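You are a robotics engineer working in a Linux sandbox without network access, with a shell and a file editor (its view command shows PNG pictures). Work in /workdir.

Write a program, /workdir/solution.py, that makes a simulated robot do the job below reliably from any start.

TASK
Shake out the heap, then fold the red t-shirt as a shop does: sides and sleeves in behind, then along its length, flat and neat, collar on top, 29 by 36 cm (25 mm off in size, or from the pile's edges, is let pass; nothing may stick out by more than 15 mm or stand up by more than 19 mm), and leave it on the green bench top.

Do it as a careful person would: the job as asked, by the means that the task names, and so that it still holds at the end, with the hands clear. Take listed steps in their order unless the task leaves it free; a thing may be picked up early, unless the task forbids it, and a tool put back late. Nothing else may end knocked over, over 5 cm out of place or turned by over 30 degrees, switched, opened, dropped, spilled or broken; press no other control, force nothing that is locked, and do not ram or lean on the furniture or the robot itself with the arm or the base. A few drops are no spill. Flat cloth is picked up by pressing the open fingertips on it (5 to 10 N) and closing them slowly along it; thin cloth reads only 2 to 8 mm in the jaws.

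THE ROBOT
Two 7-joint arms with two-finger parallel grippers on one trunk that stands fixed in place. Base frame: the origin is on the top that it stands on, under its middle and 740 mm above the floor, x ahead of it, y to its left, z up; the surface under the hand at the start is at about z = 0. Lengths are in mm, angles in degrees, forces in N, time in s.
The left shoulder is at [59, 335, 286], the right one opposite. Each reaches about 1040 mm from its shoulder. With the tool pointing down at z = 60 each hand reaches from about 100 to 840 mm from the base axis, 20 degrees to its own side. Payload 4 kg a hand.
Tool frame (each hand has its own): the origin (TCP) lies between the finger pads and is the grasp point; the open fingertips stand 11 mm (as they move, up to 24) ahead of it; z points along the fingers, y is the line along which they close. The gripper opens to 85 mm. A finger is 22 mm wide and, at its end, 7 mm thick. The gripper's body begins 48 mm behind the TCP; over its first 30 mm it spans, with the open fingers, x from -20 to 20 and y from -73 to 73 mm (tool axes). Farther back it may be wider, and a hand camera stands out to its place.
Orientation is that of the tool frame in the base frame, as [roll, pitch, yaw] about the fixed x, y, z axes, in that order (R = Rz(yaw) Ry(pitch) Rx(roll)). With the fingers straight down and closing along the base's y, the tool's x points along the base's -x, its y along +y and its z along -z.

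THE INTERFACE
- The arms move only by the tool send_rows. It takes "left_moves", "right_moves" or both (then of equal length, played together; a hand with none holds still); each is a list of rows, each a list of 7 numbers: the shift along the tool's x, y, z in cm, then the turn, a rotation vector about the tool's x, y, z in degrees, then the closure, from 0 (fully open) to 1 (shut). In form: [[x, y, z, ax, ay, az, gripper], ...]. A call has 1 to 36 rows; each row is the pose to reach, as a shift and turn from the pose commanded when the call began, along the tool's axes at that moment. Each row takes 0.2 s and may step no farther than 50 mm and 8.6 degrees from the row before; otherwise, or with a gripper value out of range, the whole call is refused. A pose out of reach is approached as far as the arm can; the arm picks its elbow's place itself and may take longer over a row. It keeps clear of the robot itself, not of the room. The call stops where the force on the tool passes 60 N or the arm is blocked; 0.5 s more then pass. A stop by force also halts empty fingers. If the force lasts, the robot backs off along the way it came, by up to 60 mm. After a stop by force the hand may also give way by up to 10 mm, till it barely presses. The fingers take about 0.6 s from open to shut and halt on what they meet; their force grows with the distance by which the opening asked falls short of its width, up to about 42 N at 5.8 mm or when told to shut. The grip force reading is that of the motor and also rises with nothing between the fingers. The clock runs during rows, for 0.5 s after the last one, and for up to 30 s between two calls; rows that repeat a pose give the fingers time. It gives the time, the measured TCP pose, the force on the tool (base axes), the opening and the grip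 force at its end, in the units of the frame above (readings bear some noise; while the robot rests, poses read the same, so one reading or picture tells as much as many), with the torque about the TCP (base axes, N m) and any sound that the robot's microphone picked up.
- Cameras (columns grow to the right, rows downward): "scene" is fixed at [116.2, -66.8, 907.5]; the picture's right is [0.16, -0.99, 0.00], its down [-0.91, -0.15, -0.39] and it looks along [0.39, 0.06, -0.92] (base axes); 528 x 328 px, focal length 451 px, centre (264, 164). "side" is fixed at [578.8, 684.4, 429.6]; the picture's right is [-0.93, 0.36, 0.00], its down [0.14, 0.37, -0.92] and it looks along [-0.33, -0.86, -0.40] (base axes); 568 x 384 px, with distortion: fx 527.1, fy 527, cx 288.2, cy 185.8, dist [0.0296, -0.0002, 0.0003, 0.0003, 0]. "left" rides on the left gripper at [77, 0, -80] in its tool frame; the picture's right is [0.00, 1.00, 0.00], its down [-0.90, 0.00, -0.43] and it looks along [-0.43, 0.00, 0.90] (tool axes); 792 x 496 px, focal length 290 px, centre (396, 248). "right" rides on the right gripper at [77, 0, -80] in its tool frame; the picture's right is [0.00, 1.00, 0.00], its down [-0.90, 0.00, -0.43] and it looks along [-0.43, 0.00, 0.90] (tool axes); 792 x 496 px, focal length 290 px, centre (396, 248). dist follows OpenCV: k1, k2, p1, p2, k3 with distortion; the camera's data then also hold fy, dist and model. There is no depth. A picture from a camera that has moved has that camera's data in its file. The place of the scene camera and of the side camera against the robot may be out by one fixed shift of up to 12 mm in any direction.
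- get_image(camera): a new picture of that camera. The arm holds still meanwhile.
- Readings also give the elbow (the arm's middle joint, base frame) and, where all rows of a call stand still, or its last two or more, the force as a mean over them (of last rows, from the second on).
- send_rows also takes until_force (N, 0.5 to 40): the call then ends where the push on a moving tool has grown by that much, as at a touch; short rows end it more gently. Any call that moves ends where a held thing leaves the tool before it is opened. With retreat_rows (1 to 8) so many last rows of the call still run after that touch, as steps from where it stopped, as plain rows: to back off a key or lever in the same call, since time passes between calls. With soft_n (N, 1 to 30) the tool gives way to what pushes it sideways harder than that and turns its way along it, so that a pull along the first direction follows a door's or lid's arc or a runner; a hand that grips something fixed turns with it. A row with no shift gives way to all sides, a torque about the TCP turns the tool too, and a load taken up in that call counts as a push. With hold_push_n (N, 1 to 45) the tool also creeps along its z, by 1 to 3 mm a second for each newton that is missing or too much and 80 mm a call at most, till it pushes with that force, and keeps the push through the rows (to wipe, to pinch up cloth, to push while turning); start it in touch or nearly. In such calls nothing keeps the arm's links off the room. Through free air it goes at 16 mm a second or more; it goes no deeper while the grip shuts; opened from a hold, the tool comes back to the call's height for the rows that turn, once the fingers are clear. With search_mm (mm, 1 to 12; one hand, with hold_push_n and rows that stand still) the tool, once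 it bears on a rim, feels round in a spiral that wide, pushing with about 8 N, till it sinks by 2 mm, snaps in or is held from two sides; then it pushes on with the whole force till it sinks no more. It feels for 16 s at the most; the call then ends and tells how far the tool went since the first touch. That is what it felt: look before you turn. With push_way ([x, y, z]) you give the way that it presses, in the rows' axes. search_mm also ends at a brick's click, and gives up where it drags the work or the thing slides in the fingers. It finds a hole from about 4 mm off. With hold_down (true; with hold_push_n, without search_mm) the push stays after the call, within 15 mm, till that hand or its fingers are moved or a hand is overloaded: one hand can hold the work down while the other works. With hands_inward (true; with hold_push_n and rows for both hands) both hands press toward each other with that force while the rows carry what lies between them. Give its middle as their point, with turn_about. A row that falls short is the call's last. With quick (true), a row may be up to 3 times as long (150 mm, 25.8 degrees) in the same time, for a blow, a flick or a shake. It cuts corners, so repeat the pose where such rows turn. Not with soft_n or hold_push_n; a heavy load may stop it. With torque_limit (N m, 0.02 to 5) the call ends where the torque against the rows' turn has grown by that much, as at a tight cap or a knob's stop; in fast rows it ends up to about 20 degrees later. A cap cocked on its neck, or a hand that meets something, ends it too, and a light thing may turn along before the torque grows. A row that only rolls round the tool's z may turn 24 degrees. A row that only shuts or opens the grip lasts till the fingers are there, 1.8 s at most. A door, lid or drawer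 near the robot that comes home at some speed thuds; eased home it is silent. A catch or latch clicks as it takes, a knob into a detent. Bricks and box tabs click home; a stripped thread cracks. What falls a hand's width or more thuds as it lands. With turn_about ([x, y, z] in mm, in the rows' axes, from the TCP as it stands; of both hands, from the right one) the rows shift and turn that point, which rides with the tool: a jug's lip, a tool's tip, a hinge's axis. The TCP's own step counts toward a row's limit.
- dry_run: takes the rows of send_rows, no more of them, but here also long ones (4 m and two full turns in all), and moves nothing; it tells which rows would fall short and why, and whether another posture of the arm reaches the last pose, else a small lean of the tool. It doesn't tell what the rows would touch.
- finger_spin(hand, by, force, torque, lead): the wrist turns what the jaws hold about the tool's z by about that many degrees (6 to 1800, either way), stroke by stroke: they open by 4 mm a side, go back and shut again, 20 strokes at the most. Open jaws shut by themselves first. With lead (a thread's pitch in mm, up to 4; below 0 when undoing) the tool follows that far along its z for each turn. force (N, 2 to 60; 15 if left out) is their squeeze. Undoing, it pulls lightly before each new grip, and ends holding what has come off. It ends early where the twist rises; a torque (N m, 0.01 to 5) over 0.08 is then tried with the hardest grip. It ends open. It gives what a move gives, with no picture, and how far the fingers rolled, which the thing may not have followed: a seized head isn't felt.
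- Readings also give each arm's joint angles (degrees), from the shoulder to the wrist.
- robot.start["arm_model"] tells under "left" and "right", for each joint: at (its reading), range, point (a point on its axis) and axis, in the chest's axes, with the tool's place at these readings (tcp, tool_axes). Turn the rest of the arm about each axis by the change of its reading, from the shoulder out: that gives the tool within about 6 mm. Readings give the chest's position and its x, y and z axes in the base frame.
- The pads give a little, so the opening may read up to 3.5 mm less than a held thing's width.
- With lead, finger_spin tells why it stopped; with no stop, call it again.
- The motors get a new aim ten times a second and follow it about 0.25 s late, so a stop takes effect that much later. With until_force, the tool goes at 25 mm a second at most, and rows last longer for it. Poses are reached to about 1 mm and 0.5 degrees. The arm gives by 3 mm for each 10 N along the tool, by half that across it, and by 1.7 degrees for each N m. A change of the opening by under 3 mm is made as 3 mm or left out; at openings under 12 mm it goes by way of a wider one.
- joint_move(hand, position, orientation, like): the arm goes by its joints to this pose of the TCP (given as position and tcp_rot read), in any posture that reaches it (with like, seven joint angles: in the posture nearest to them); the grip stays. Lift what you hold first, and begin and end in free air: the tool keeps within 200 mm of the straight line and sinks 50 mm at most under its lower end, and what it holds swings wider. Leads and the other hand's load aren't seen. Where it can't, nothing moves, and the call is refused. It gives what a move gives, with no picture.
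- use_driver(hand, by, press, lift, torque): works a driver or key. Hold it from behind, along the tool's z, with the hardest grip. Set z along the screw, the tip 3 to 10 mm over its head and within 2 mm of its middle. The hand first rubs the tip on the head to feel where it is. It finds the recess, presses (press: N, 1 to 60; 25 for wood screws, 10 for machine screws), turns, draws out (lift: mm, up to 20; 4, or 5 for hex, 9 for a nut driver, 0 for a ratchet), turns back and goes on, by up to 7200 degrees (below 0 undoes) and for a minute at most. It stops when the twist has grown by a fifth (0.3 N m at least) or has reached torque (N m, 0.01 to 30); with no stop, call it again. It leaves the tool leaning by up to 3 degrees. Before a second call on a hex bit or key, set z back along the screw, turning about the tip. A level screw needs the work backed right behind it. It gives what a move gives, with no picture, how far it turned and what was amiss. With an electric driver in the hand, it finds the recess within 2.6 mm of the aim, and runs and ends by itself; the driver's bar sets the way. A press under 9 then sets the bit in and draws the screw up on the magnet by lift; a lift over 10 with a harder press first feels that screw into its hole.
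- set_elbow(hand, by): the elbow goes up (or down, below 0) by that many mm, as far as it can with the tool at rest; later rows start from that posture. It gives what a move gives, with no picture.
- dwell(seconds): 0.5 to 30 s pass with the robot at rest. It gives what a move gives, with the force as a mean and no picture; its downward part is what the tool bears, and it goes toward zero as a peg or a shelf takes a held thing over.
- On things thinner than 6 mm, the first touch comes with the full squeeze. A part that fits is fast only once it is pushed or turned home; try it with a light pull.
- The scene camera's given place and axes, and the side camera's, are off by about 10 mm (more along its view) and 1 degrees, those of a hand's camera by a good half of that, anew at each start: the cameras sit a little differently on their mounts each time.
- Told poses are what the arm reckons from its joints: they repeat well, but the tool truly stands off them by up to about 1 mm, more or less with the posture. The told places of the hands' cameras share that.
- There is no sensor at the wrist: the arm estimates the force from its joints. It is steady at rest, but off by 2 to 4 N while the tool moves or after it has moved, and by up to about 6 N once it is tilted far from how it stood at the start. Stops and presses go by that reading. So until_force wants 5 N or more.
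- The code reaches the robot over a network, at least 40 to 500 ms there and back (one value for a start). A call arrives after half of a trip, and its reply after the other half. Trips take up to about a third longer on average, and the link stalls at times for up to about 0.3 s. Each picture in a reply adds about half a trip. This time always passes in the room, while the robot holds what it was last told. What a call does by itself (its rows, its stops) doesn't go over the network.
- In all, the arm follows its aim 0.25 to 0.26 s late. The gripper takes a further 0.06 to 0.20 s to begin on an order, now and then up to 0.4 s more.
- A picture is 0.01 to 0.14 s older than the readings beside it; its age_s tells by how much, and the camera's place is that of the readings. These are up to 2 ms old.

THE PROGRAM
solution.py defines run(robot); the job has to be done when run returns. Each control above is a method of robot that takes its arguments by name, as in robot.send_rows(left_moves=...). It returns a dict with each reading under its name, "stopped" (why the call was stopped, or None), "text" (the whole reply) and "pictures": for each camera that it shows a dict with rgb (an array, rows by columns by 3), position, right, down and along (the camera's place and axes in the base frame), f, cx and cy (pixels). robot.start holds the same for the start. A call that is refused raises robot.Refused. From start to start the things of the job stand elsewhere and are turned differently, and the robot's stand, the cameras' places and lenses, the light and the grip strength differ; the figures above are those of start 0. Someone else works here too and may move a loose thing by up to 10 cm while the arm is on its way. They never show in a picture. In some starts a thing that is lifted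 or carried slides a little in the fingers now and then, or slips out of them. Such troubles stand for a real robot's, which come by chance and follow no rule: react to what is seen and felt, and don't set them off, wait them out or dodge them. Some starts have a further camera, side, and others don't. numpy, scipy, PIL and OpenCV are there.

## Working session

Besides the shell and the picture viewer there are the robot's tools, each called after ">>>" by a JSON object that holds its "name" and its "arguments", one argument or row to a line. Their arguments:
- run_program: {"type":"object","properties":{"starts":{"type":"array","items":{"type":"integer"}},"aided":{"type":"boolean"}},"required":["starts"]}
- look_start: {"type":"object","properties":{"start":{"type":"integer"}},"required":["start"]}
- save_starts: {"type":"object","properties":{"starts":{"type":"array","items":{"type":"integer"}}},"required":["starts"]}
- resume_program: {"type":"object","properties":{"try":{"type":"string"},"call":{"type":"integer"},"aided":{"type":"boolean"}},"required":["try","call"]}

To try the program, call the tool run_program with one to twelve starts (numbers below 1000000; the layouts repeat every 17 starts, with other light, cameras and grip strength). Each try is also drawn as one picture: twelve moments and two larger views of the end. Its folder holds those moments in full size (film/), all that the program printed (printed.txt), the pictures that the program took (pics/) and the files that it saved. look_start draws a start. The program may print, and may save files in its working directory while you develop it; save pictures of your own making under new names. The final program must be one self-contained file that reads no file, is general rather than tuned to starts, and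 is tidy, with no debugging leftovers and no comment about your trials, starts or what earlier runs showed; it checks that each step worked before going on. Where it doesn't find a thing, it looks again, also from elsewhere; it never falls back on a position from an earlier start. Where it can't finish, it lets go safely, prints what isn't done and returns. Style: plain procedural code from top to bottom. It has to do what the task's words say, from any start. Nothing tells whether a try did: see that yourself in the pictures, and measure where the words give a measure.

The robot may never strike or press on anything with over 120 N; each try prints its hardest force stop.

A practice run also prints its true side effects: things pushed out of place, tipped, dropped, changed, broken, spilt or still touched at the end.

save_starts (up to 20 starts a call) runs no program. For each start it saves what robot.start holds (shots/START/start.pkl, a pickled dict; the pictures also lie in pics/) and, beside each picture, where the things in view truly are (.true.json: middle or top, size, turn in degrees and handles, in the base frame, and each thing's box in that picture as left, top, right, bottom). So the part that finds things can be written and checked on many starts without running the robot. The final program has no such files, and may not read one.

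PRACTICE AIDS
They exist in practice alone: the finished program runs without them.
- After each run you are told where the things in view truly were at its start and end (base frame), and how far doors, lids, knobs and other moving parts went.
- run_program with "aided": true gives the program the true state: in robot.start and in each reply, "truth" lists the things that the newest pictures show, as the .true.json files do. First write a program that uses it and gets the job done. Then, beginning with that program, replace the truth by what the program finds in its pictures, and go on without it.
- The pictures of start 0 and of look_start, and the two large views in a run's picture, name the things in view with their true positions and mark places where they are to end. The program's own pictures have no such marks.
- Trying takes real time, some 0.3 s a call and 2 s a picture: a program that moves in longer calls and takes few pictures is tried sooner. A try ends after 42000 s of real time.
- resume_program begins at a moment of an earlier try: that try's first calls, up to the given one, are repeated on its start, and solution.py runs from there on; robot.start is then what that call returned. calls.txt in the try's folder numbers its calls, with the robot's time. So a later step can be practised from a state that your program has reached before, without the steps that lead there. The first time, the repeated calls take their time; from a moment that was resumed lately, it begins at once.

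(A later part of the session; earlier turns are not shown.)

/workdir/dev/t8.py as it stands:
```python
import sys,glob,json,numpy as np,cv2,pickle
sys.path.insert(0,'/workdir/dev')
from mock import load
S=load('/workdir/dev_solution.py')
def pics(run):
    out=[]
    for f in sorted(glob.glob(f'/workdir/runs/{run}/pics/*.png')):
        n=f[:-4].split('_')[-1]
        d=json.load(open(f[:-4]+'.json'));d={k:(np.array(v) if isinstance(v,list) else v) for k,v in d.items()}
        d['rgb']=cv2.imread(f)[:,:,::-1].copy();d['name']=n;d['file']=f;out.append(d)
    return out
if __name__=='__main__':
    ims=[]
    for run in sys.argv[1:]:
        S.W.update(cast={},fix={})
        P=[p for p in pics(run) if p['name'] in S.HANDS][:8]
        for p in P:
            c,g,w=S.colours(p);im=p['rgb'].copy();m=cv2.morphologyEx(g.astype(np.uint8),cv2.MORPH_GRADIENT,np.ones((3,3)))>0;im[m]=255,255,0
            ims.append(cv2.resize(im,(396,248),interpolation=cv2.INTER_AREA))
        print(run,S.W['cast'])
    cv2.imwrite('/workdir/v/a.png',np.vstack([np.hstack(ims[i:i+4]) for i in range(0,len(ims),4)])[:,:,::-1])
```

>>> {"name": "run_program", "arguments": {
  "starts": [120,109,133,122,114,132],
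  "aided": true
}}

```text
start 120: the program ran to its end; ended at 396 s after 144 calls; force stops 0; side effects: none; picture: runs/017_start120/film.png
truly, at the start (base frame, mm): green bench top top [105.0, 37.0, 0.0], turned 45.0 degrees; red t-shirt middle [516.0, 244.0, 44.0], its own corners (two of the hem, then the upper outer ends) [[596.0, 193.0, 5.0], [496.0, 236.0, 2.0], [658.0, 297.0, 12.0], [533.0, 155.0, 1.0]], the middle of its top edge [448.0, 338.0, 4.0], 12% lying open
truly, at the end (base frame, mm): green bench top top [105.0, 37.0, 0.0], turned 45.0 degrees; red t-shirt middle [295.0, -18.0, 13.0], its own corners (two of the hem, then the upper outer ends) [[316.0, -178.0, 12.0], [158.0, -118.0, 6.0], [329.0, -91.0, 19.0], [285.0, -35.0, 5.0]], the middle of its top edge [281.0, -115.0, 26.0], 26% lying open
truly, parts that move: brown carton right bottom flap turns from 90 (shut) to 0 (open) degrees: -0 at the start, -0 to -0 on the way, -0 at the end; brown carton right top flap turns from 90 (shut) to 0 (open) degrees: -0 at the start, -0 to -0 on the way, -0 at the end; brown carton back wall turns from 90 (shut) to 0 (open) degrees: 178 at the start, 178 to 178 on the way, 178 at the end; brown carton back bottom flap turns from 90 (shut) to 0 (open) degrees: 0 at the start, 0 to 0 on the way, 0 at the end; brown carton back top flap turns from 90 (shut) to 0 (open) degrees: 0 at the start, 0 to 0 on the way, 0 at the end
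Not done: the folded shirt is not as neat as asked.

start 109: the program ran to its end; ended at 376 s after 135 calls; force stops 0; side effects: none; picture: runs/017_start109/film.png
truly, at the start (base frame, mm): green bench top top [105.0, -104.0, 0.0], turned 45.0 degrees; red t-shirt middle [523.0, 90.0, 44.0], its own corners (two of the hem, then the upper outer ends) [[607.0, 46.0, 4.0], [504.0, 80.0, 2.0], [660.0, 155.0, 12.0], [548.0, 2.0, 1.0]], the middle of its top edge [447.0, 177.0, 4.0], 12% lying open
truly, at the end (base frame, mm): green bench top top [105.0, -104.0, 0.0], turned 45.0 degrees; red t-shirt middle [222.0, -87.0, 13.0], its own corners (two of the hem, then the upper outer ends) [[239.0, -228.0, 10.0], [126.0, -191.0, 7.0], [249.0, -176.0, 15.0], [232.0, -35.0, 9.0]], the middle of its top edge [195.0, -252.0, 2.0], 28% lying open
truly, parts that move: brown carton right bottom flap turns from 90 (shut) to 0 (open) degrees: -0 at the start, -0 to -0 on the way, -0 at the end; brown carton right wall turns from 90 (shut) to 0 (open) degrees: 2 at the start, 2 to 2 on the way, 2 at the end; brown carton back bottom flap turns from 90 (shut) to 0 (open) degrees: 0 at the start, 0 to 0 on the way, 0 at the end; brown carton back wall turns from 90 (shut) to 0 (open) degrees: 178 at the start, 178 to 178 on the way, 178 at the end; brown carton right top flap turns from 90 (shut) to 0 (open) degrees: -0 at the start, -0 to -0 on the way, -0 at the end; brown carton back top flap turns from 90 (shut) to 0 (open) degrees: 0 at the start, 0 to 0 on the way, 0 at the end
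The shirt is shaken out and folded.

start 133: the program ran to its end; ended at 308 s after 106 calls; force stops 0; side effects: none; picture: runs/017_start133/film.png
truly, at the start (base frame, mm): green bench top top [35.0, -33.0, 0.0], turned 45.0 degrees; red t-shirt middle [456.0, 146.0, 44.0], its own corners (two of the hem, then the upper outer ends) [[537.0, 98.0, 5.0], [436.0, 137.0, 2.0], [596.0, 204.0, 12.0], [477.0, 58.0, 1.0]], the middle of its top edge [385.0, 237.0, 4.0], 12% lying open; twine spool middle [752.0, 344.0, 39.0], turned 45.0 degrees; red tape gun middle [513.0, 574.0, 29.0], turned -35.0 degrees
truly, at the end (base frame, mm): green bench top top [35.0, -33.0, 0.0], turned 45.0 degrees; red t-shirt middle [258.0, -1.0, 14.0], its own corners (two of the hem, then the upper outer ends) [[365.0, -126.0, 2.0], [115.0, -159.0, 22.0], [287.0, -33.0, 13.0], [233.0, 28.0, 30.0]], the middle of its top edge [254.0, -142.0, 23.0], 29% lying open
truly, parts that move: brown carton back bottom flap turns from 90 (shut) to 0 (open) degrees: 0 at the start, 0 to 0 on the way, 0 at the end; brown carton back wall turns from 90 (shut) to 0 (open) degrees: 178 at the start, 178 to 178 on the way, 178 at the end; brown carton right bottom flap turns from 90 (shut) to 0 (open) degrees: -0 at the start, -0 to -0 on the way, -0 at the end; brown carton right wall turns from 90 (shut) to 0 (open) degrees: 2 at the start, 2 to 2 on the way, 2 at the end; brown carton right top flap turns from 90 (shut) to 0 (open) degrees: -0 at the start, -0 to -0 on the way, -0 at the end; brown carton back top flap turns from 90 (shut) to 0 (open) degrees: 0 at the start, 0 to 0 on the way, 0 at the end
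Not done: the folded shirt is not as neat as asked.

start 122: the program ran to its end; ended at 407 s after 136 calls; force stops 0; side effects: shore tee is still touched; picture: runs/017_start122/film.png
truly, at the start (base frame, mm): red t-shirt middle [340.0, 359.0, 44.0], its own corners (two of the hem, then the upper outer ends) [[434.0, 354.0, 5.0], [326.0, 342.0, 2.0], [438.0, 475.0, 12.0], [399.0, 290.0, 1.0]], the middle of its top edge [235.0, 408.0, 4.0], 12% lying open; twine spool middle [388.0, 675.0, 39.0], turned 90.0 degrees
truly, at the end (base frame, mm): green bench top top [148.0, -99.0, 0.0], turned 90.0 degrees; red t-shirt middle [265.0, 138.0, 8.0], its own corners (two of the hem, then the upper outer ends) [[385.0, 225.0, 11.0], [142.0, 517.0, 5.0], [449.0, 293.0, 1.0], [154.0, -194.0, 19.0]], the middle of its top edge [445.0, -52.0, 10.0], 57% lying open; red tape gun middle [57.0, 669.0, 29.0], turned 10.0 degrees; twine spool middle [388.0, 675.0, 39.0], turned 90.0 degrees; blue shorts middle [274.0, -601.0, 33.0], its own corners (two of the hem, then the upper outer ends) [[320.0, -611.0, 1.0], [311.0, -481.0, 1.0], [206.0, -483.0, 6.0], [181.0, -631.0, 2.0]], the middle of its top edge [254.0, -525.0, 1.0], 18% lying open; brown carton back top flap middle [122.0, 920.0, 11.0], turned to 0.0 degrees (shut 90.0, open 0.0); brown carton back wall middle [33.0, 920.0, 11.0], turned to 178.0 degrees (shut 90.0, open 0.0)
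truly, parts that move: brown carton back top flap turns from 90 (shut) to 0 (open) degrees: 0 at the start, 0 to 0 on the way, 0 at the end; brown carton back wall turns from 90 (shut) to 0 (open) degrees: 178 at the start, 178 to 178 on the way, 178 at the end
Not done: the shirt is not folded.

start 114: the program ran to its end; ended at 408 s after 165 calls; force stops 0; side effects: none; picture: runs/017_start114/film.png
truly, at the start (base frame, mm): green bench top top [348.0, 201.0, 0.0], turned 90.0 degrees; red t-shirt middle [522.0, 673.0, 44.0], its own corners (two of the hem, then the upper outer ends) [[616.0, 686.0, 4.0], [513.0, 653.0, 2.0], [595.0, 806.0, 12.0], [594.0, 617.0, 1.0]], the middle of its top edge [410.0, 699.0, 4.0], 12% lying open; blue shorts middle [474.0, -300.0, 33.0], its own corners (two of the hem, then the upper outer ends) [[520.0, -311.0, 1.0], [511.0, -181.0, 1.0], [406.0, -182.0, 6.0], [381.0, -331.0, 2.0]], the middle of its top edge [454.0, -225.0, 1.0], 18% lying open
truly, at the end (base frame, mm): green bench top top [348.0, 201.0, 0.0], turned 90.0 degrees; red t-shirt middle [371.0, 393.0, 11.0], its own corners (two of the hem, then the upper outer ends) [[248.0, 578.0, 23.0], [433.0, 537.0, 8.0], [320.0, 441.0, 6.0], [405.0, 394.0, 14.0]], the middle of its top edge [382.0, 554.0, 2.0], 29% lying open
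Not done: the folded shirt is not as neat as asked.

start 132: the program ran to its end; ended at 437 s after 139 calls; force stops 0; side effects: none; picture: runs/017_start132/film.png
truly, at the start (base frame, mm): green bench top top [248.0, -199.0, 0.0], turned 90.0 degrees; red t-shirt middle [425.0, 228.0, 44.0], its own corners (two of the hem, then the upper outer ends) [[519.0, 241.0, 5.0], [416.0, 208.0, 2.0], [499.0, 361.0, 12.0], [497.0, 172.0, 1.0]], the middle of its top edge [313.0, 254.0, 4.0], 12% lying open; twine spool middle [488.0, 575.0, 39.0], turned 90.0 degrees
truly, at the end (base frame, mm): green bench top top [248.0, -199.0, 0.0], turned 90.0 degrees; red t-shirt middle [343.0, 189.0, 12.0], its own corners (two of the hem, then the upper outer ends) [[324.0, 368.0, 5.0], [452.0, 279.0, 13.0], [320.0, 190.0, 12.0], [413.0, 231.0, 26.0]], the middle of its top edge [421.0, 338.0, 12.0], 29% lying open
The shirt is shaken out and folded.
```

```bash
cd /workdir && for s in 120 109 133; do echo "#### $s"; grep -E '^(frame|joint_move|=====|TROUBLE|chord|fit|edge|side|strip|pile|front|TRIAL|pat |risk [0-9][0-9])' runs/017_start$s/log.txt | cut -c1-170; done
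```

```text
#### 120
joint_move left [490, 330, 250, 22, 85, 0, 0] [-16, 21, -22, 92, 8, 69, -30] 15.1
frame 1 {'cost': 155, 'origin': [125, 236], 'angle': 0, 'extent': 510} [560, 400]
frame -1 {'cost': 130, 'origin': [125, 236], 'angle': -3, 'extent': 403} [435, 395]
frame 0 {'cost': 89, 'origin': [160, 272], 'angle': -15, 'extent': 420} [500, 340]
frame 0 {'cost': 52, 'origin': [195, 344], 'angle': -12, 'extent': 470} [550, 390]
===== {'folds': 0, 'hangs': 0, 'stuck': 0} 27.6
chord 548 3.6
chord 511 4.0
chord 584 3.6
===== {'folds': 0, 'hangs': 0, 'stuck': 0} 187.3
fit [(1116, np.float64(0.93), [193, 201, 684]), (750, np.float64(0.72), [346, 187, 17]), (511, np.float64(0.55), [122, 496, 452])]
edge [228, -64] bow 14 share 0.93 M 481
front 0.001
side 1 0.0 1.0 turn -171
side -1 1.0 0.86 turn -11
TRIAL (250, 2, 3) [400, 400] [374, 62, 170, 384]
TRIAL (200, 5, 4) [400, 400] [367, 61, 172, 420]
===== {'folds': 0, 'hangs': 1, 'stuck': 0} 254.7
fit [(1497, np.float64(1.0), [177, 316, 581]), (715, np.float64(0.65), [331, 130, -58]), (325, np.float64(0.42), [108, 539, 289])]
edge [-30, 0] bow 10 share 1.0 M 463
front -0.016
side 1 0.8 0.0 turn 177
side -1 1.0 0.97 turn 2
===== {'folds': 0, 'hangs': 2, 'stuck': 0} 291.4
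fit [(1477, np.float64(1.0), [179, 282, 596]), (754, np.float64(0.68), [332, 114, -46]), (363, np.float64(0.47), [115, 499, 317])]
edge [0, 5] bow 3 share 1.0 M 473
front 0.031
side 1 0.0 0.0 turn 178
side -1 1.0 1.0 turn 1
===== {'folds': 0, 'hangs': 3, 'stuck': 0} 328.6
fit [(1211, np.float64(0.94), [180, 275, 587]), (696, np.float64(0.66), [335, 125, -63]), (353, np.float64(0.46), [117, 495, 312])]
edge [-9, -6] bow 4 share 0.94 M 457
front -0.016
===== {'folds': 1, 'hangs': 3, 'stuck': 0} 353.3
strip [678, 289] [13, 3] [6, 3] widths [284, 280, 277, 288, 289, 288, 288, 288, 284]
pat [[190, -107], [395, -73]] 0
pat [[145, -78], [350, -104]] 0
pat [[146, 5], [390, 10]] 0
pat [[144, 88], [388, 93]] 0
pat [[143, 172], [387, 177]] 0
===== {'folds': 2, 'hangs': 3, 'stuck': 0} 394.5
pile [318, 300] [2, 1] [12, 2] widths [288, 297, 301, 303]
#### 109
joint_move right [380, -145, 250, 5, 85, 0, 0] [10, 13, -25, 102, 6, 66, -31] 12.6
frame 1 {'cost': 45, 'origin': [150, 152], 'angle': -18, 'extent': 527} [585, 425]
frame -1 {'cost': 95, 'origin': [135, 116], 'angle': -27, 'extent': 438} [470, 430]
frame 0 {'cost': 54, 'origin': [125, 152], 'angle': -24, 'extent': 490} [565, 415]
frame 0 {'cost': 33, 'origin': [130, 140], 'angle': -27, 'extent': 492} [555, 430]
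===== {'folds': 0, 'hangs': 0, 'stuck': 0} 25.6
chord 534 3.1
chord 528 4.0
chord 564 1.9
===== {'folds': 0, 'hangs': 0, 'stuck': 0} 192.9
fit [(540, np.float64(0.48), [158, 289, 384]), (326, np.float64(0.43), [30, 319, -175]), (275, np.float64(0.45), [117, 350, 182])]
edge [108, 36] bow 15 share 0.48 M 453
front -0.042
side 1 0.0 0.0 turn -180
side -1 0.85 0.8 turn -2
TRIAL (300, 4, 3) [400, 400] [10, 453, 478, 179]
TRIAL (300, 3, 4) [400, 400] [9, 442, 494, 182]
===== {'folds': 0, 'hangs': 2, 'stuck': 0} 277.4
fit [(1223, np.float64(0.86), [171, 395, 464]), (711, np.float64(0.65), [325, 142, -154]), (495, np.float64(0.5), [103, 575, 140])]
edge [4, -96] bow 7 share 0.86 M 499
front 0.035
side 1 0.0 1.0 turn 166
side -1 1.0 0.88 turn -8
===== {'folds': 0, 'hangs': 3, 'stuck': 0} 308.4
fit [(1450, np.float64(0.99), [162, 397, 442]), (664, np.float64(0.62), [315, 52, -127]), (385, np.float64(0.48), [100, 513, 103])]
edge [2, -1] bow 4 share 0.99 M 483
front -0.028
===== {'folds': 1, 'hangs': 3, 'stuck': 0} 331.5
strip [697, 285] [17, 4] [7, 2] widths [284, 283, 281, 285, 284, 286, 288, 286, 276]
pat [[103, -201], [307, -235]] 0
pat [[69, -158], [255, -249]] 0
pat [[97, -80], [329, -155]] 0
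pat [[122, -1], [355, -76]] 0
pat [[148, 79], [380, 4]] 1
===== {'folds': 2, 'hangs': 3, 'stuck': 0} 374.3
pile [351, 301] [9, 4] [10, 3] widths [298, 299, 297, 285]
#### 133
frame 1 {'cost': 185, 'origin': [120, 224], 'angle': -3, 'extent': 460} [485, 390]
frame -1 {'cost': 342, 'origin': [110, 284], 'angle': -48, 'extent': 503} [520, 550]
frame 0 {'cost': 116, 'origin': [115, 224], 'angle': -15, 'extent': 415} [495, 335]
frame 0 {'cost': 75, 'origin': [125, 248], 'angle': -9, 'extent': 445} [525, 365]
===== {'folds': 0, 'hangs': 0, 'stuck': 0} 22.0
chord 513 3.2
chord 571 3.2
===== {'folds': 0, 'hangs': 0, 'stuck': 0} 168.0
fit [(1502, np.float64(1.0), [116, 503, 308]), (253, np.float64(0.4), [52, 392, 15]), (178, np.float64(0.37), [24, 292, -73])]
edge [-290, 371] bow 34 share 1.0 M 491
front 0.045
side 1 1.0 0.0 turn 172
side -1 1.0 0.0 turn 56
TROUBLE stopped in row 11 (right hand): the arm was blocked; the commanded pose is now the measured one
===== {'folds': 0, 'hangs': 2, 'stuck': 0.5} 220.2
fit [(1276, np.float64(0.9), [180, 278, 566]), (749, np.float64(0.76), [352, 230, -135]), (478, np.float64(0.5), [113, 506, 296])]
edge [-1, -23] bow 5 share 0.9 M 477
front -0.036
===== {'folds': 1, 'hangs': 2, 'stuck': 0} 249.8
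strip [695, 300] [22, 8] [13, 5] widths [281, 282, 286, 292, 296, 302, 294, 288, 254]
pat [[169, -134], [374, -106]] 0
pat [[124, -103], [329, -136]] 0
pat [[128, -20], [372, -23]] 0
pat [[130, 63], [374, 60]] 0
pat [[131, 147], [375, 144]] 0
===== {'folds': 2, 'hangs': 2, 'stuck': 0} 305.9
pile [330, 326] [4, 10] [10, 5] widths [326, 329, 323, 301]
```

```bash
cd /workdir && for s in 122 114 132; do echo "#### $s"; grep -E '^(frame|joint_move|=====|TROUBLE|chord|fit|edge|side|strip|pile|front|TRIAL|pat |risk [0-9][0-9])' runs/017_start$s/log.txt | cut -c1-170; done
```

```text
#### 122
frame 1 {'cost': 212, 'origin': [110, 152], 'angle': -3, 'extent': 391} [385, 415]
frame -1 {'cost': 208, 'origin': [95, 152], 'angle': -9, 'extent': 447} [375, 465]
frame 0 {'cost': 137, 'origin': [135, 128], 'angle': 6, 'extent': 375} [415, 335]
frame 0 {'cost': 97, 'origin': [100, 164], 'angle': -6, 'extent': 412} [375, 450]
===== {'folds': 0, 'hangs': 0, 'stuck': 0} 19.7
chord 568 4.0
chord 606 3.2
===== {'folds': 0, 'hangs': 0, 'stuck': 0} 155.7
fit [(702, np.float64(0.62), [134, 399, 411]), (269, np.float64(0.41), [44, 359, -44]), (271, np.float64(0.43), [69, 418, 63])]
edge [-241, 498] bow 46 share 0.62 M 479
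front -0.042
side 1 0.86 0.0 turn -173
side -1 0.92 0.0 turn 31
TROUBLE stopped in row 1 (left hand): the held thing left the tool; the commanded pose is now the measured one
===== {'folds': 0, 'hangs': 0, 'stuck': 0.5} 205.0
fit [(361, np.float64(0.46), [239, 107, -156]), (106, np.float64(0.27), [160, 667, 45]), (215, np.float64(0.33), [197, 379, 55])]
chord 581 2.5
chord 492 4.7
chord 593 2.9
===== {'folds': 0, 'hangs': 0, 'stuck': 0} 340.1
fit [(452, np.float64(0.5), [6, 126, -247]), (450, np.float64(0.5), [174, 120, 494]), (278, np.float64(0.45), [134, 390, 363])]
chord 660 3.6
#### 114
frame 1 {'cost': 46, 'origin': [200, 140], 'angle': 6, 'extent': 500} [545, 480]
frame -1 {'cost': 8, 'origin': [195, 260], 'angle': -12, 'extent': 530} [465, 590]
frame 0 {'cost': 15, 'origin': [210, 224], 'angle': -3, 'extent': 483} [480, 520]
frame 0 {'cost': 11, 'origin': [175, 176], 'angle': 0, 'extent': 493} [535, 535]
===== {'folds': 0, 'hangs': 0, 'stuck': 0} 19.3
chord 332 4.0
chord 537 3.6
chord 589 3.6
===== {'folds': 0, 'hangs': 0, 'stuck': 0} 174.0
fit [(1242, np.float64(0.9), [130, 563, 445]), (301, np.float64(0.44), [64, 506, 102]), (428, np.float64(0.59), [282, -30, 156])]
edge [-248, 349] bow 51 share 0.9 M 505
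front -0.037
side 1 1.0 0.0 turn -168
side -1 1.0 0.0 turn 50
TROUBLE stopped in row 1 (left hand): the held thing left the tool; the commanded pose is now the measured one
===== {'folds': 0, 'hangs': 0, 'stuck': 0.5} 212.9
fit [(323, np.float64(0.4), [124, 645, -104]), (390, np.float64(0.39), [170, 352, 87]), (-402, np.float64(0.05), [48, 570, -597])]
chord 504 5.2
chord 586 2.8
===== {'folds': 0, 'hangs': 0, 'stuck': 0} 303.6
fit [(559, np.float64(0.61), [33, 329, -121]), (404, np.float64(0.55), [101, 446, 205]), (376, np.float64(0.72), [242, -165, 313])]
edge [28, 461] bow 7 share 0.61 M 499
front -0.0
side 1 0.98 0.0 turn -29
side -1 0.0 0.0 turn -170
===== {'folds': 0, 'hangs': 2, 'stuck': 0} 342.1
fit [(1179, np.float64(0.9), [-12, 268, -162]), (488, np.float64(0.51), [55, 549, 62]), (682, np.float64(0.62), [194, 258, 500])]
edge [-7, -21] bow 4 share 0.9 M 505
front -0.036
===== {'folds': 1, 'hangs': 2, 'stuck': 0} 366.4
strip [718, 297] [30, 3] [29, 14] widths [290, 289, 289, 295, 298, 291, 288, 281, 276]
pat [[455, 515], [248, 524]] 0
pat [[494, 477], [298, 545]] 0
pat [[475, 396], [236, 442]] 0
pat [[460, 314], [220, 360]] 0
pat [[444, 232], [204, 278]] 0
===== {'folds': 2, 'hangs': 2, 'stuck': 0} 407.0
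pile [349, 316] [3, 2] [14, 3] widths [313, 318, 307, 300]
#### 132
frame 1 {'cost': 40, 'origin': [140, -160], 'angle': 15, 'extent': 513} [565, 405]
frame -1 {'cost': 71, 'origin': [125, 80], 'angle': -24, 'extent': 510} [400, 560]
frame 0 {'cost': 38, 'origin': [105, -220], 'angle': 9, 'extent': 495} [540, 450]
frame 0 {'cost': 19, 'origin': [120, -208], 'angle': 0, 'extent': 463} [490, 490]
===== {'folds': 0, 'hangs': 0, 'stuck': 0} 19.6
chord 354 7.0
chord 576 4.4
===== {'folds': 0, 'hangs': 0, 'stuck': 0} 156.8
fit [(1480, np.float64(1.0), [57, 484, -401]), (298, np.float64(0.43), [120, 411, -100]), (400, np.float64(0.57), [264, -141, -182])]
edge [-307, 369] bow 44 share 1.0 M 495
front 0.027
side 1 1.0 0.0 turn -74
side -1 1.0 0.0 turn 160
TRIAL (200, 5, 4) [400, 400] [11, 377, 469, 176]
risk 19 strain 5.7 right short 6 row 4 at [129, -238, 143, 70, 0, 8, -6] q [-39, -30, -56, 145, -24, 60, 72]; right joint 4 0 row 1 at [63, -210, 64, 65, 0, 10, -13]; rig
risk 20 strain 4.4 left joint 4 4 row 25 at [290, 336, 41, -118, 0, 1, -3]; right short 5 row 22 at [98, -228, 90, 70, 0, 6, -9] q [-52, -22, -112, 145, -16, 43, 25]; rig
TRIAL (250, 2, 3) [400, 400] [11, 399, 503, 179]
risk 45 strain 0.2 right short 9 row 4 at [141, -242, 157, 53, 0, 6, -10] q [-1, -22, -36, 145, -11, 55, 27]; right joint 4 0 row 4 at [141, -242, 157, 53, 0, 6, -10]; ri
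TRIAL failed the way is not free
risk 18 strain 3.2 right short 14 row 4 at [132, -240, 171, 56, 0, 4, -4] q [-1, -22, -34, 142, -12, 61, 33]; right joint 4 3 row 4 at [132, -240, 171, 56, 0, 4, -4]; rig
===== {'folds': 0, 'hangs': 2, 'stuck': 0} 256.7
fit [(1428, np.float64(0.96), [333, 109, -323]), (743, np.float64(0.66), [181, 251, 323]), (460, np.float64(0.49), [41, 437, -176])]
edge [-1, -35] bow 8 share 0.96 M 503
front -0.045
side 1 1.0 1.0 turn 2
side -1 0.0 0.6 turn -141
joint_move right [442, -290, 451, 65, 85, -6, 0] [7, 8, -5, 69, 7, 100, 55] 314.5
===== {'folds': 0, 'hangs': 3, 'stuck': 0} 314.5
fit [(1476, np.float64(0.99), [-22, 132, -309]), (757, np.float64(0.67), [184, 233, 349]), (451, np.float64(0.51), [42, 444, -134])]
edge [2, 9] bow 53 share 0.99 M 485
front 0.029
side 1 1.0 0.98 turn -1
side -1 0.0 0.0 turn -141
joint_move right [442, -292, 450, 68, 85, -2, -1] [1, 8, -8, 69, 3, 99, 60] 372.1
===== {'folds': 0, 'hangs': 4, 'stuck': 0} 372.1
fit [(1454, np.float64(1.0), [-25, 109, -305]), (769, np.float64(0.69), [184, 225, 346]), (426, np.float64(0.47), [44, 436, -147])]
edge [4, 3] bow 4 share 1.0 M 487
front -0.04
===== {'folds': 1, 'hangs': 4, 'stuck': 0} 395.5
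strip [685, 283] [16, 5] [7, 2] widths [279, 280, 278, 278, 278, 285, 282, 282, 268]
risk 20 strain 1.6 left room -2 row 3 at [26, -208, 0, -29, 42, -5, -8]; right joint 4 3 row 8 at [225, -297, 0, -23, 0, 10, -1]
pat [[467, 301], [268, 360]] 0
pat [[495, 255], [321, 368]] 0
pat [[457, 181], [236, 283]] 0
pat [[422, 105], [201, 208]] 0
pat [[387, 29], [166, 132]] 0
===== {'folds': 2, 'hangs': 4, 'stuck': 0} 434.4
pile [344, 297] [2, 2] [13, 1] widths [296, 300, 296, 293]
```

View /workdir/runs/017_start120/film.png

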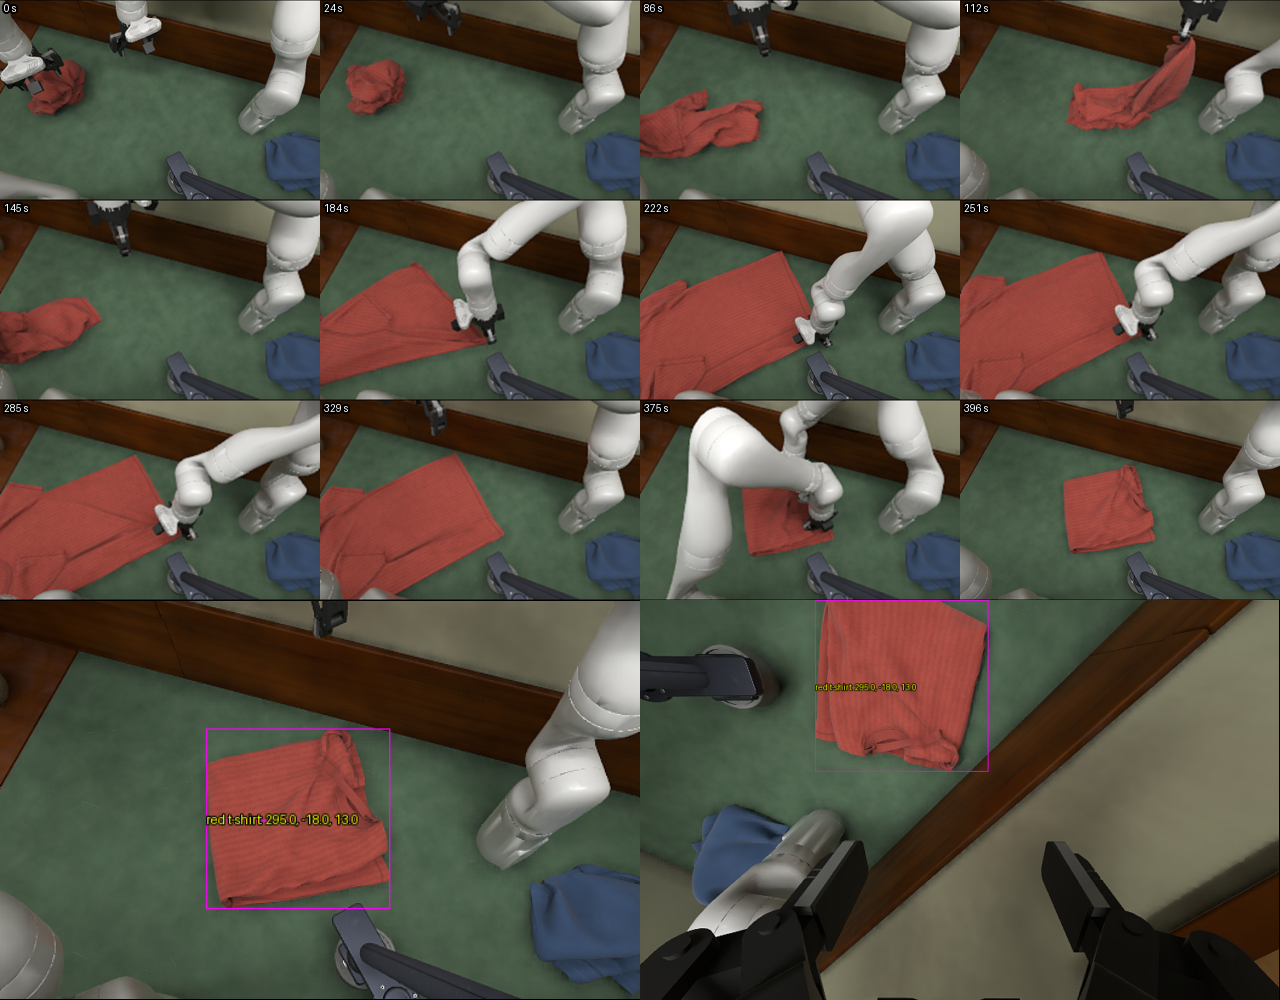

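```bash
cd /workdir && ls -la --time-style=full-iso runs/017_start*/film.png; for s in 120 109 133 122 114 132; do echo "## $s"; awk '/ real /{for(i=1;i<=NF;i++) if($i=="real") s+=$(i+1)} END{print s}' runs/017_start$s/log.txt; grep -E '^    TS' runs/017_start$s/log.txt | tail -2 | cut -c1-700; done; cat dev/t16.py
```

```text
-rw-r--r-- 1 agent agent 1330883 1970-01-01 00:00:00.000000000 +0000 runs/017_start109/film.png
-rw-r--r-- 1 agent agent 1481238 1970-01-01 00:00:00.000000000 +0000 runs/017_start114/film.png
-rw-r--r-- 1 agent agent 1437975 1970-01-01 00:00:00.000000000 +0000 runs/017_start120/film.png
-rw-r--r-- 1 agent agent 1314839 1970-01-01 00:00:00.000000000 +0000 runs/017_start122/film.png
-rw-r--r-- 1 agent agent 1288617 1970-01-01 00:00:00.000000000 +0000 runs/017_start132/film.png
-rw-r--r-- 1 agent agent 1544372 1970-01-01 00:00:00.000000000 +0000 runs/017_start133/film.png
## 120
9703
    TS {'name': 'red t-shirt', 'centre': [294.0, -10.0, 14.0], 'corners': [[188.0, 175.0, 21.0], [97.0, -105.0, 10.0], [377.0, -185.0, 2.0], [449.0, 96.0, 20.0]], 'top_z': 57.0, 'own_corners': [[318.0, -169.0, 10.0], [160.0, -115.0, 7.0], [331.0, -82.0, 23.0], [285.0, -27.0, 5.0]], 'lies_open': 0.26, 'neck': [288.0, -96.0, 33.0]}
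    TS {'name': 'red t-shirt', 'centre': [295.0, -18.0, 13.0], 'corners': [[190.0, 167.0, 10.0], [95.0, -108.0, 9.0], [373.0, -194.0, 2.0], [451.0, 84.0, 22.0]], 'top_z': 51.0, 'own_corners': [[316.0, -178.0, 12.0], [158.0, -118.0, 6.0], [329.0, -91.0, 19.0], [285.0, -35.0, 5.0]], 'lies_open': 0.26, 'neck': [281.0, -115.0, 26.0]}
## 109
9468
    TS {'name': 'red t-shirt', 'centre': [222.0, -86.0, 14.0], 'corners': [[118.0, 80.0, 9.0], [72.0, -237.0, 14.0], [322.0, -253.0, 14.0], [382.0, 44.0, 26.0]], 'top_z': 49.0, 'own_corners': [[239.0, -227.0, 10.0], [126.0, -190.0, 6.0], [249.0, -175.0, 15.0], [232.0, -33.0, 9.0]], 'lies_open': 0.27, 'neck': [194.0, -249.0, 2.0]}
    TS {'name': 'red t-shirt', 'centre': [222.0, -87.0, 13.0], 'corners': [[120.0, 81.0, 18.0], [66.0, -246.0, 24.0], [323.0, -254.0, 14.0], [382.0, 45.0, 18.0]], 'top_z': 42.0, 'own_corners': [[239.0, -228.0, 10.0], [126.0, -191.0, 7.0], [249.0, -176.0, 15.0], [232.0, -35.0, 9.0]], 'lies_open': 0.28, 'neck': [195.0, -252.0, 2.0]}
## 133
6906
    TS {'name': 'red t-shirt', 'centre': [258.0, 1.0, 15.0], 'corners': [[100.0, 119.0, 18.0], [102.0, -159.0, 4.0], [392.0, -116.0, 3.0], [396.0, 163.0, 30.0]], 'top_z': 65.0, 'own_corners': [[367.0, -121.0, 6.0], [116.0, -158.0, 22.0], [288.0, -32.0, 12.0], [233.0, 29.0, 30.0]], 'lies_open': 0.28, 'neck': [256.0, -91.0, 19.0]}
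    TS {'name': 'red t-shirt', 'centre': [258.0, -1.0, 14.0], 'corners': [[101.0, 119.0, 19.0], [102.0, -160.0, 4.0], [392.0, -123.0, 2.0], [396.0, 161.0, 25.0]], 'top_z': 46.0, 'own_corners': [[365.0, -126.0, 2.0], [115.0, -159.0, 22.0], [287.0, -33.0, 13.0], [233.0, 28.0, 30.0]], 'lies_open': 0.29, 'neck': [254.0, -142.0, 23.0]}
## 122
11588
    TS {'name': 'red t-shirt', 'centre': [292.0, -111.0, 23.0], 'corners': [[96.0, -198.0, 9.0], [199.0, -293.0, 21.0], [491.0, -16.0, 2.0], [466.0, 54.0, 4.0]], 'top_z': 77.0, 'own_corners': [[374.0, -196.0, 2.0], [431.0, -63.0, 2.0], [212.0, -225.0, 1.0], [350.0, -134.0, 19.0]], 'lies_open': 0.21, 'neck': [236.0, -185.0, 2.0]}
    TS {'name': 'red t-shirt', 'centre': [266.0, 90.0, 11.0], 'corners': [[95.0, 463.0, 3.0], [185.0, -247.0, 19.0], [437.0, -74.0, 9.0], [375.0, 363.0, 8.0]], 'top_z': 41.0, 'own_corners': [[367.0, 357.0, 2.0], [179.0, 424.0, 2.0], [379.0, 24.0, 25.0], [451.0, -37.0, 9.0]], 'lies_open': 0.51, 'neck': [207.0, -240.0, 10.0]}
## 114
10972
    TS {'name': 'red t-shirt', 'centre': [366.0, 380.0, 11.0], 'corners': [[210.0, 250.0, 25.0], [510.0, 229.0, 23.0], [508.0, 536.0, 10.0], [228.0, 568.0, 6.0]], 'top_z': 43.0, 'own_corners': [[256.0, 571.0, 18.0], [431.0, 519.0, 7.0], [317.0, 430.0, 6.0], [401.0, 379.0, 14.0]], 'lies_open': 0.29, 'neck': [383.0, 539.0, 2.0]}
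    TS {'name': 'red t-shirt', 'centre': [371.0, 393.0, 11.0], 'corners': [[224.0, 574.0, 5.0], [220.0, 256.0, 26.0], [518.0, 247.0, 25.0], [510.0, 555.0, 9.0]], 'top_z': 41.0, 'own_corners': [[248.0, 578.0, 23.0], [433.0, 537.0, 8.0], [320.0, 441.0, 6.0], [405.0, 394.0, 14.0]], 'lies_open': 0.29, 'neck': [382.0, 554.0, 2.0]}
## 132
10377
    TS {'name': 'red t-shirt', 'centre': [342.0, 187.0, 13.0], 'corners': [[145.0, 106.0, 9.0], [404.0, -3.0, 6.0], [515.0, 286.0, 27.0], [262.0, 399.0, 6.0]], 'top_z': 43.0, 'own_corners': [[324.0, 368.0, 5.0], [450.0, 279.0, 15.0], [320.0, 189.0, 12.0], [413.0, 230.0, 27.0]], 'lies_open': 0.28, 'neck': [417.0, 333.0, 14.0]}
    TS {'name': 'red t-shirt', 'centre': [343.0, 189.0, 12.0], 'corners': [[145.0, 107.0, 10.0], [405.0, -2.0, 5.0], [522.0, 284.0, 13.0], [261.0, 400.0, 5.0]], 'top_z': 35.0, 'own_corners': [[324.0, 368.0, 5.0], [452.0, 279.0, 13.0], [320.0, 190.0, 12.0], [413.0, 231.0, 26.0]], 'lies_open': 0.29, 'neck': [421.0, 338.0, 12.0]}
# hires top view of a picture, centred on the shirt: run:index[:size]
import sys; sys.path.insert(0,'/workdir/dev')
from t10 import *
ims=[];cache={}
size=int(sys.argv[1]);cols=int(sys.argv[2])
for a in sys.argv[3:]:
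    run,*ks=a.split(':');P,L=setup(run)
    for k in ks:
        p=P[int(k)];m=S.shirt_mask([p]);o=S.outline_of(m);c=(o.min(0)+o.max(0))/2;s=size/520
        im=np.ascontiguousarray(np.uint8(np.clip(hires(p,c[0]-size/2,c[0]+size/2,c[1]-size/2,c[1]+size/2,s)*1.4,0,255)))[:520,:520].copy()
        for x in range(-100,800,100):
            for y in range(-700,800,100):
                u,v=int((c[1]+size/2-y)/s),int((c[0]+size/2-x)/s);cv2.circle(im,(u,v),1,(255,255,255));cv2.putText(im,str(y),(u,10),0,.35,(255,255,255));cv2.putText(im,str(x),(0,v),0,.35,(255,255,255))
        cv2.putText(im,f'{run} {k}',(300,512),0,.45,(255,255,0));ims.append(im)
ims+=[ims[0]*0]*(-len(ims)%cols)
cv2.imwrite('/workdir/v/a.png',np.vstack([np.hstack(ims[i:i+cols]) for i in range(0,len(ims),cols)])[:,:,::-1])
```

```bash
cd /workdir && for s in 120 109 133 114 132; do echo "## $s"; ls runs/017_start$s/pics | grep png | tail -22 | tr '\n' ' '; echo; done; cat dev/t10.py | head -40
```

```text
## 120
132_right.png 133_side.png 134_scene.png 136_left.png 137_right.png 143_left.png 144_right.png 145_side.png 146_scene.png 148_left.png 149_right.png 154_side.png 155_scene.png 157_side.png 159_side.png 161_side.png 163_side.png 165_side.png 167_left.png 168_right.png 169_side.png 170_scene.png 
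## 109
120_right.png 122_side.png 123_scene.png 125_left.png 126_right.png 133_left.png 134_right.png 135_side.png 136_scene.png 138_right.png 139_left.png 144_side.png 145_scene.png 147_side.png 149_side.png 151_side.png 153_side.png 155_side.png 158_left.png 159_right.png 160_side.png 162_scene.png 
## 133
088_right.png 089_side.png 090_scene.png 092_left.png 093_right.png 100_left.png 101_right.png 102_side.png 104_scene.png 107_right.png 108_left.png 114_side.png 115_scene.png 117_side.png 119_side.png 121_side.png 123_side.png 125_side.png 128_left.png 129_right.png 130_side.png 131_scene.png 
## 114
152_right.png 153_side.png 154_scene.png 156_right.png 157_left.png 164_left.png 165_right.png 166_side.png 167_scene.png 169_right.png 170_left.png 176_side.png 177_scene.png 179_side.png 181_side.png 183_side.png 185_side.png 187_side.png 190_left.png 191_right.png 192_side.png 193_scene.png 
## 132
128_right.png 129_side.png 130_scene.png 132_right.png 133_left.png 140_left.png 141_right.png 142_side.png 143_scene.png 145_right.png 146_left.png 150_side.png 151_scene.png 153_side.png 155_side.png 157_side.png 159_side.png 161_side.png 163_left.png 164_right.png 165_side.png 166_scene.png 
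import sys,re; sys.path.insert(0,'/workdir/dev')
from t8 import *
import ast
def setup(run):
    L=open(f'/workdir/runs/{run}/log.txt').read();S.log=lambda *a:None
    x=np.array(ast.literal_eval(re.search(r'^bench (\[.*?\])',L,re.M).group(1)))
    S.W.clear();S.W.update(cast={},fix=dict(zip(S.HANDS,x[5:].reshape(2,6))),state={h:np.array([0,0,0,0,85.]) for h in S.HANDS},shoulder={'left':np.array([60,330.]),'right':np.array([60,-330.])},reply={'clock':0})
    S.W['bench']=dict(angle=x[0],axes=S.axes_of(x[0]),front=x[1],wall=x[2],right=x[3],left=x[4])
    P={int(p['file'].split('/')[-1][:3])+(.5 if p['name']=='right' and '000_' in p['file'] else 0):S.labelled(p,p['name']) for p in pics(run) if p['name'] in S.HANDS}
    S.map_room(list(P.values())[:8]);return P,L
def hires(p,x0=100,x1=740,y0=-620,y1=300,s=1):
    X,Y=np.meshgrid(np.arange(x1,x0,-s),np.arange(y1,y0,-s),indexing='ij')
    return S.sample(p,np.ascontiguousarray(p['rgb']),np.dstack([X,Y]).astype(np.float32),2.)
if __name__=='__main__':
    ims=[]
    for a in sys.argv[1:]:
        run,*ks=a.split(':');P,L=setup(run)
        for k in ks:
            im=np.ascontiguousarray(np.uint8(np.clip(hires(P[int(k)])*1.4,0,255)))
            for x in range(100,800,100):
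                cv2.putText(im,str(x),(0,740-x),0,.35,(255,255,255))
                for y in range(-600,300,100):cv2.circle(im,(300-y,740-x),1,(255,255,255));cv2.putText(im,str(y),(300-y,10),0,.35,(255,255,255))
            ims.append(im)
    ims+=[ims[0]*0]*(len(ims)%2)
    cv2.imwrite('/workdir/v/a.png',np.vstack([np.hstack(ims[i:i+2]) for i in range(0,len(ims),2)])[:,:,::-1])
```

```bash
cd /workdir && OMP_NUM_THREADS=1 python3 dev/t16.py 480 4 017_start120:167:168 017_start109:158:159 017_start133:128:129 017_start114:190:191 017_start132:163:164 && cp v/a.png v/piles.png && OMP_NUM_THREADS=1 python3 dev/t16.py 800 4 017_start120:143:144 017_start109:133:134 017_start133:100:101 017_start114:164:165 017_start132:140:141
```

```text
(no output)
```

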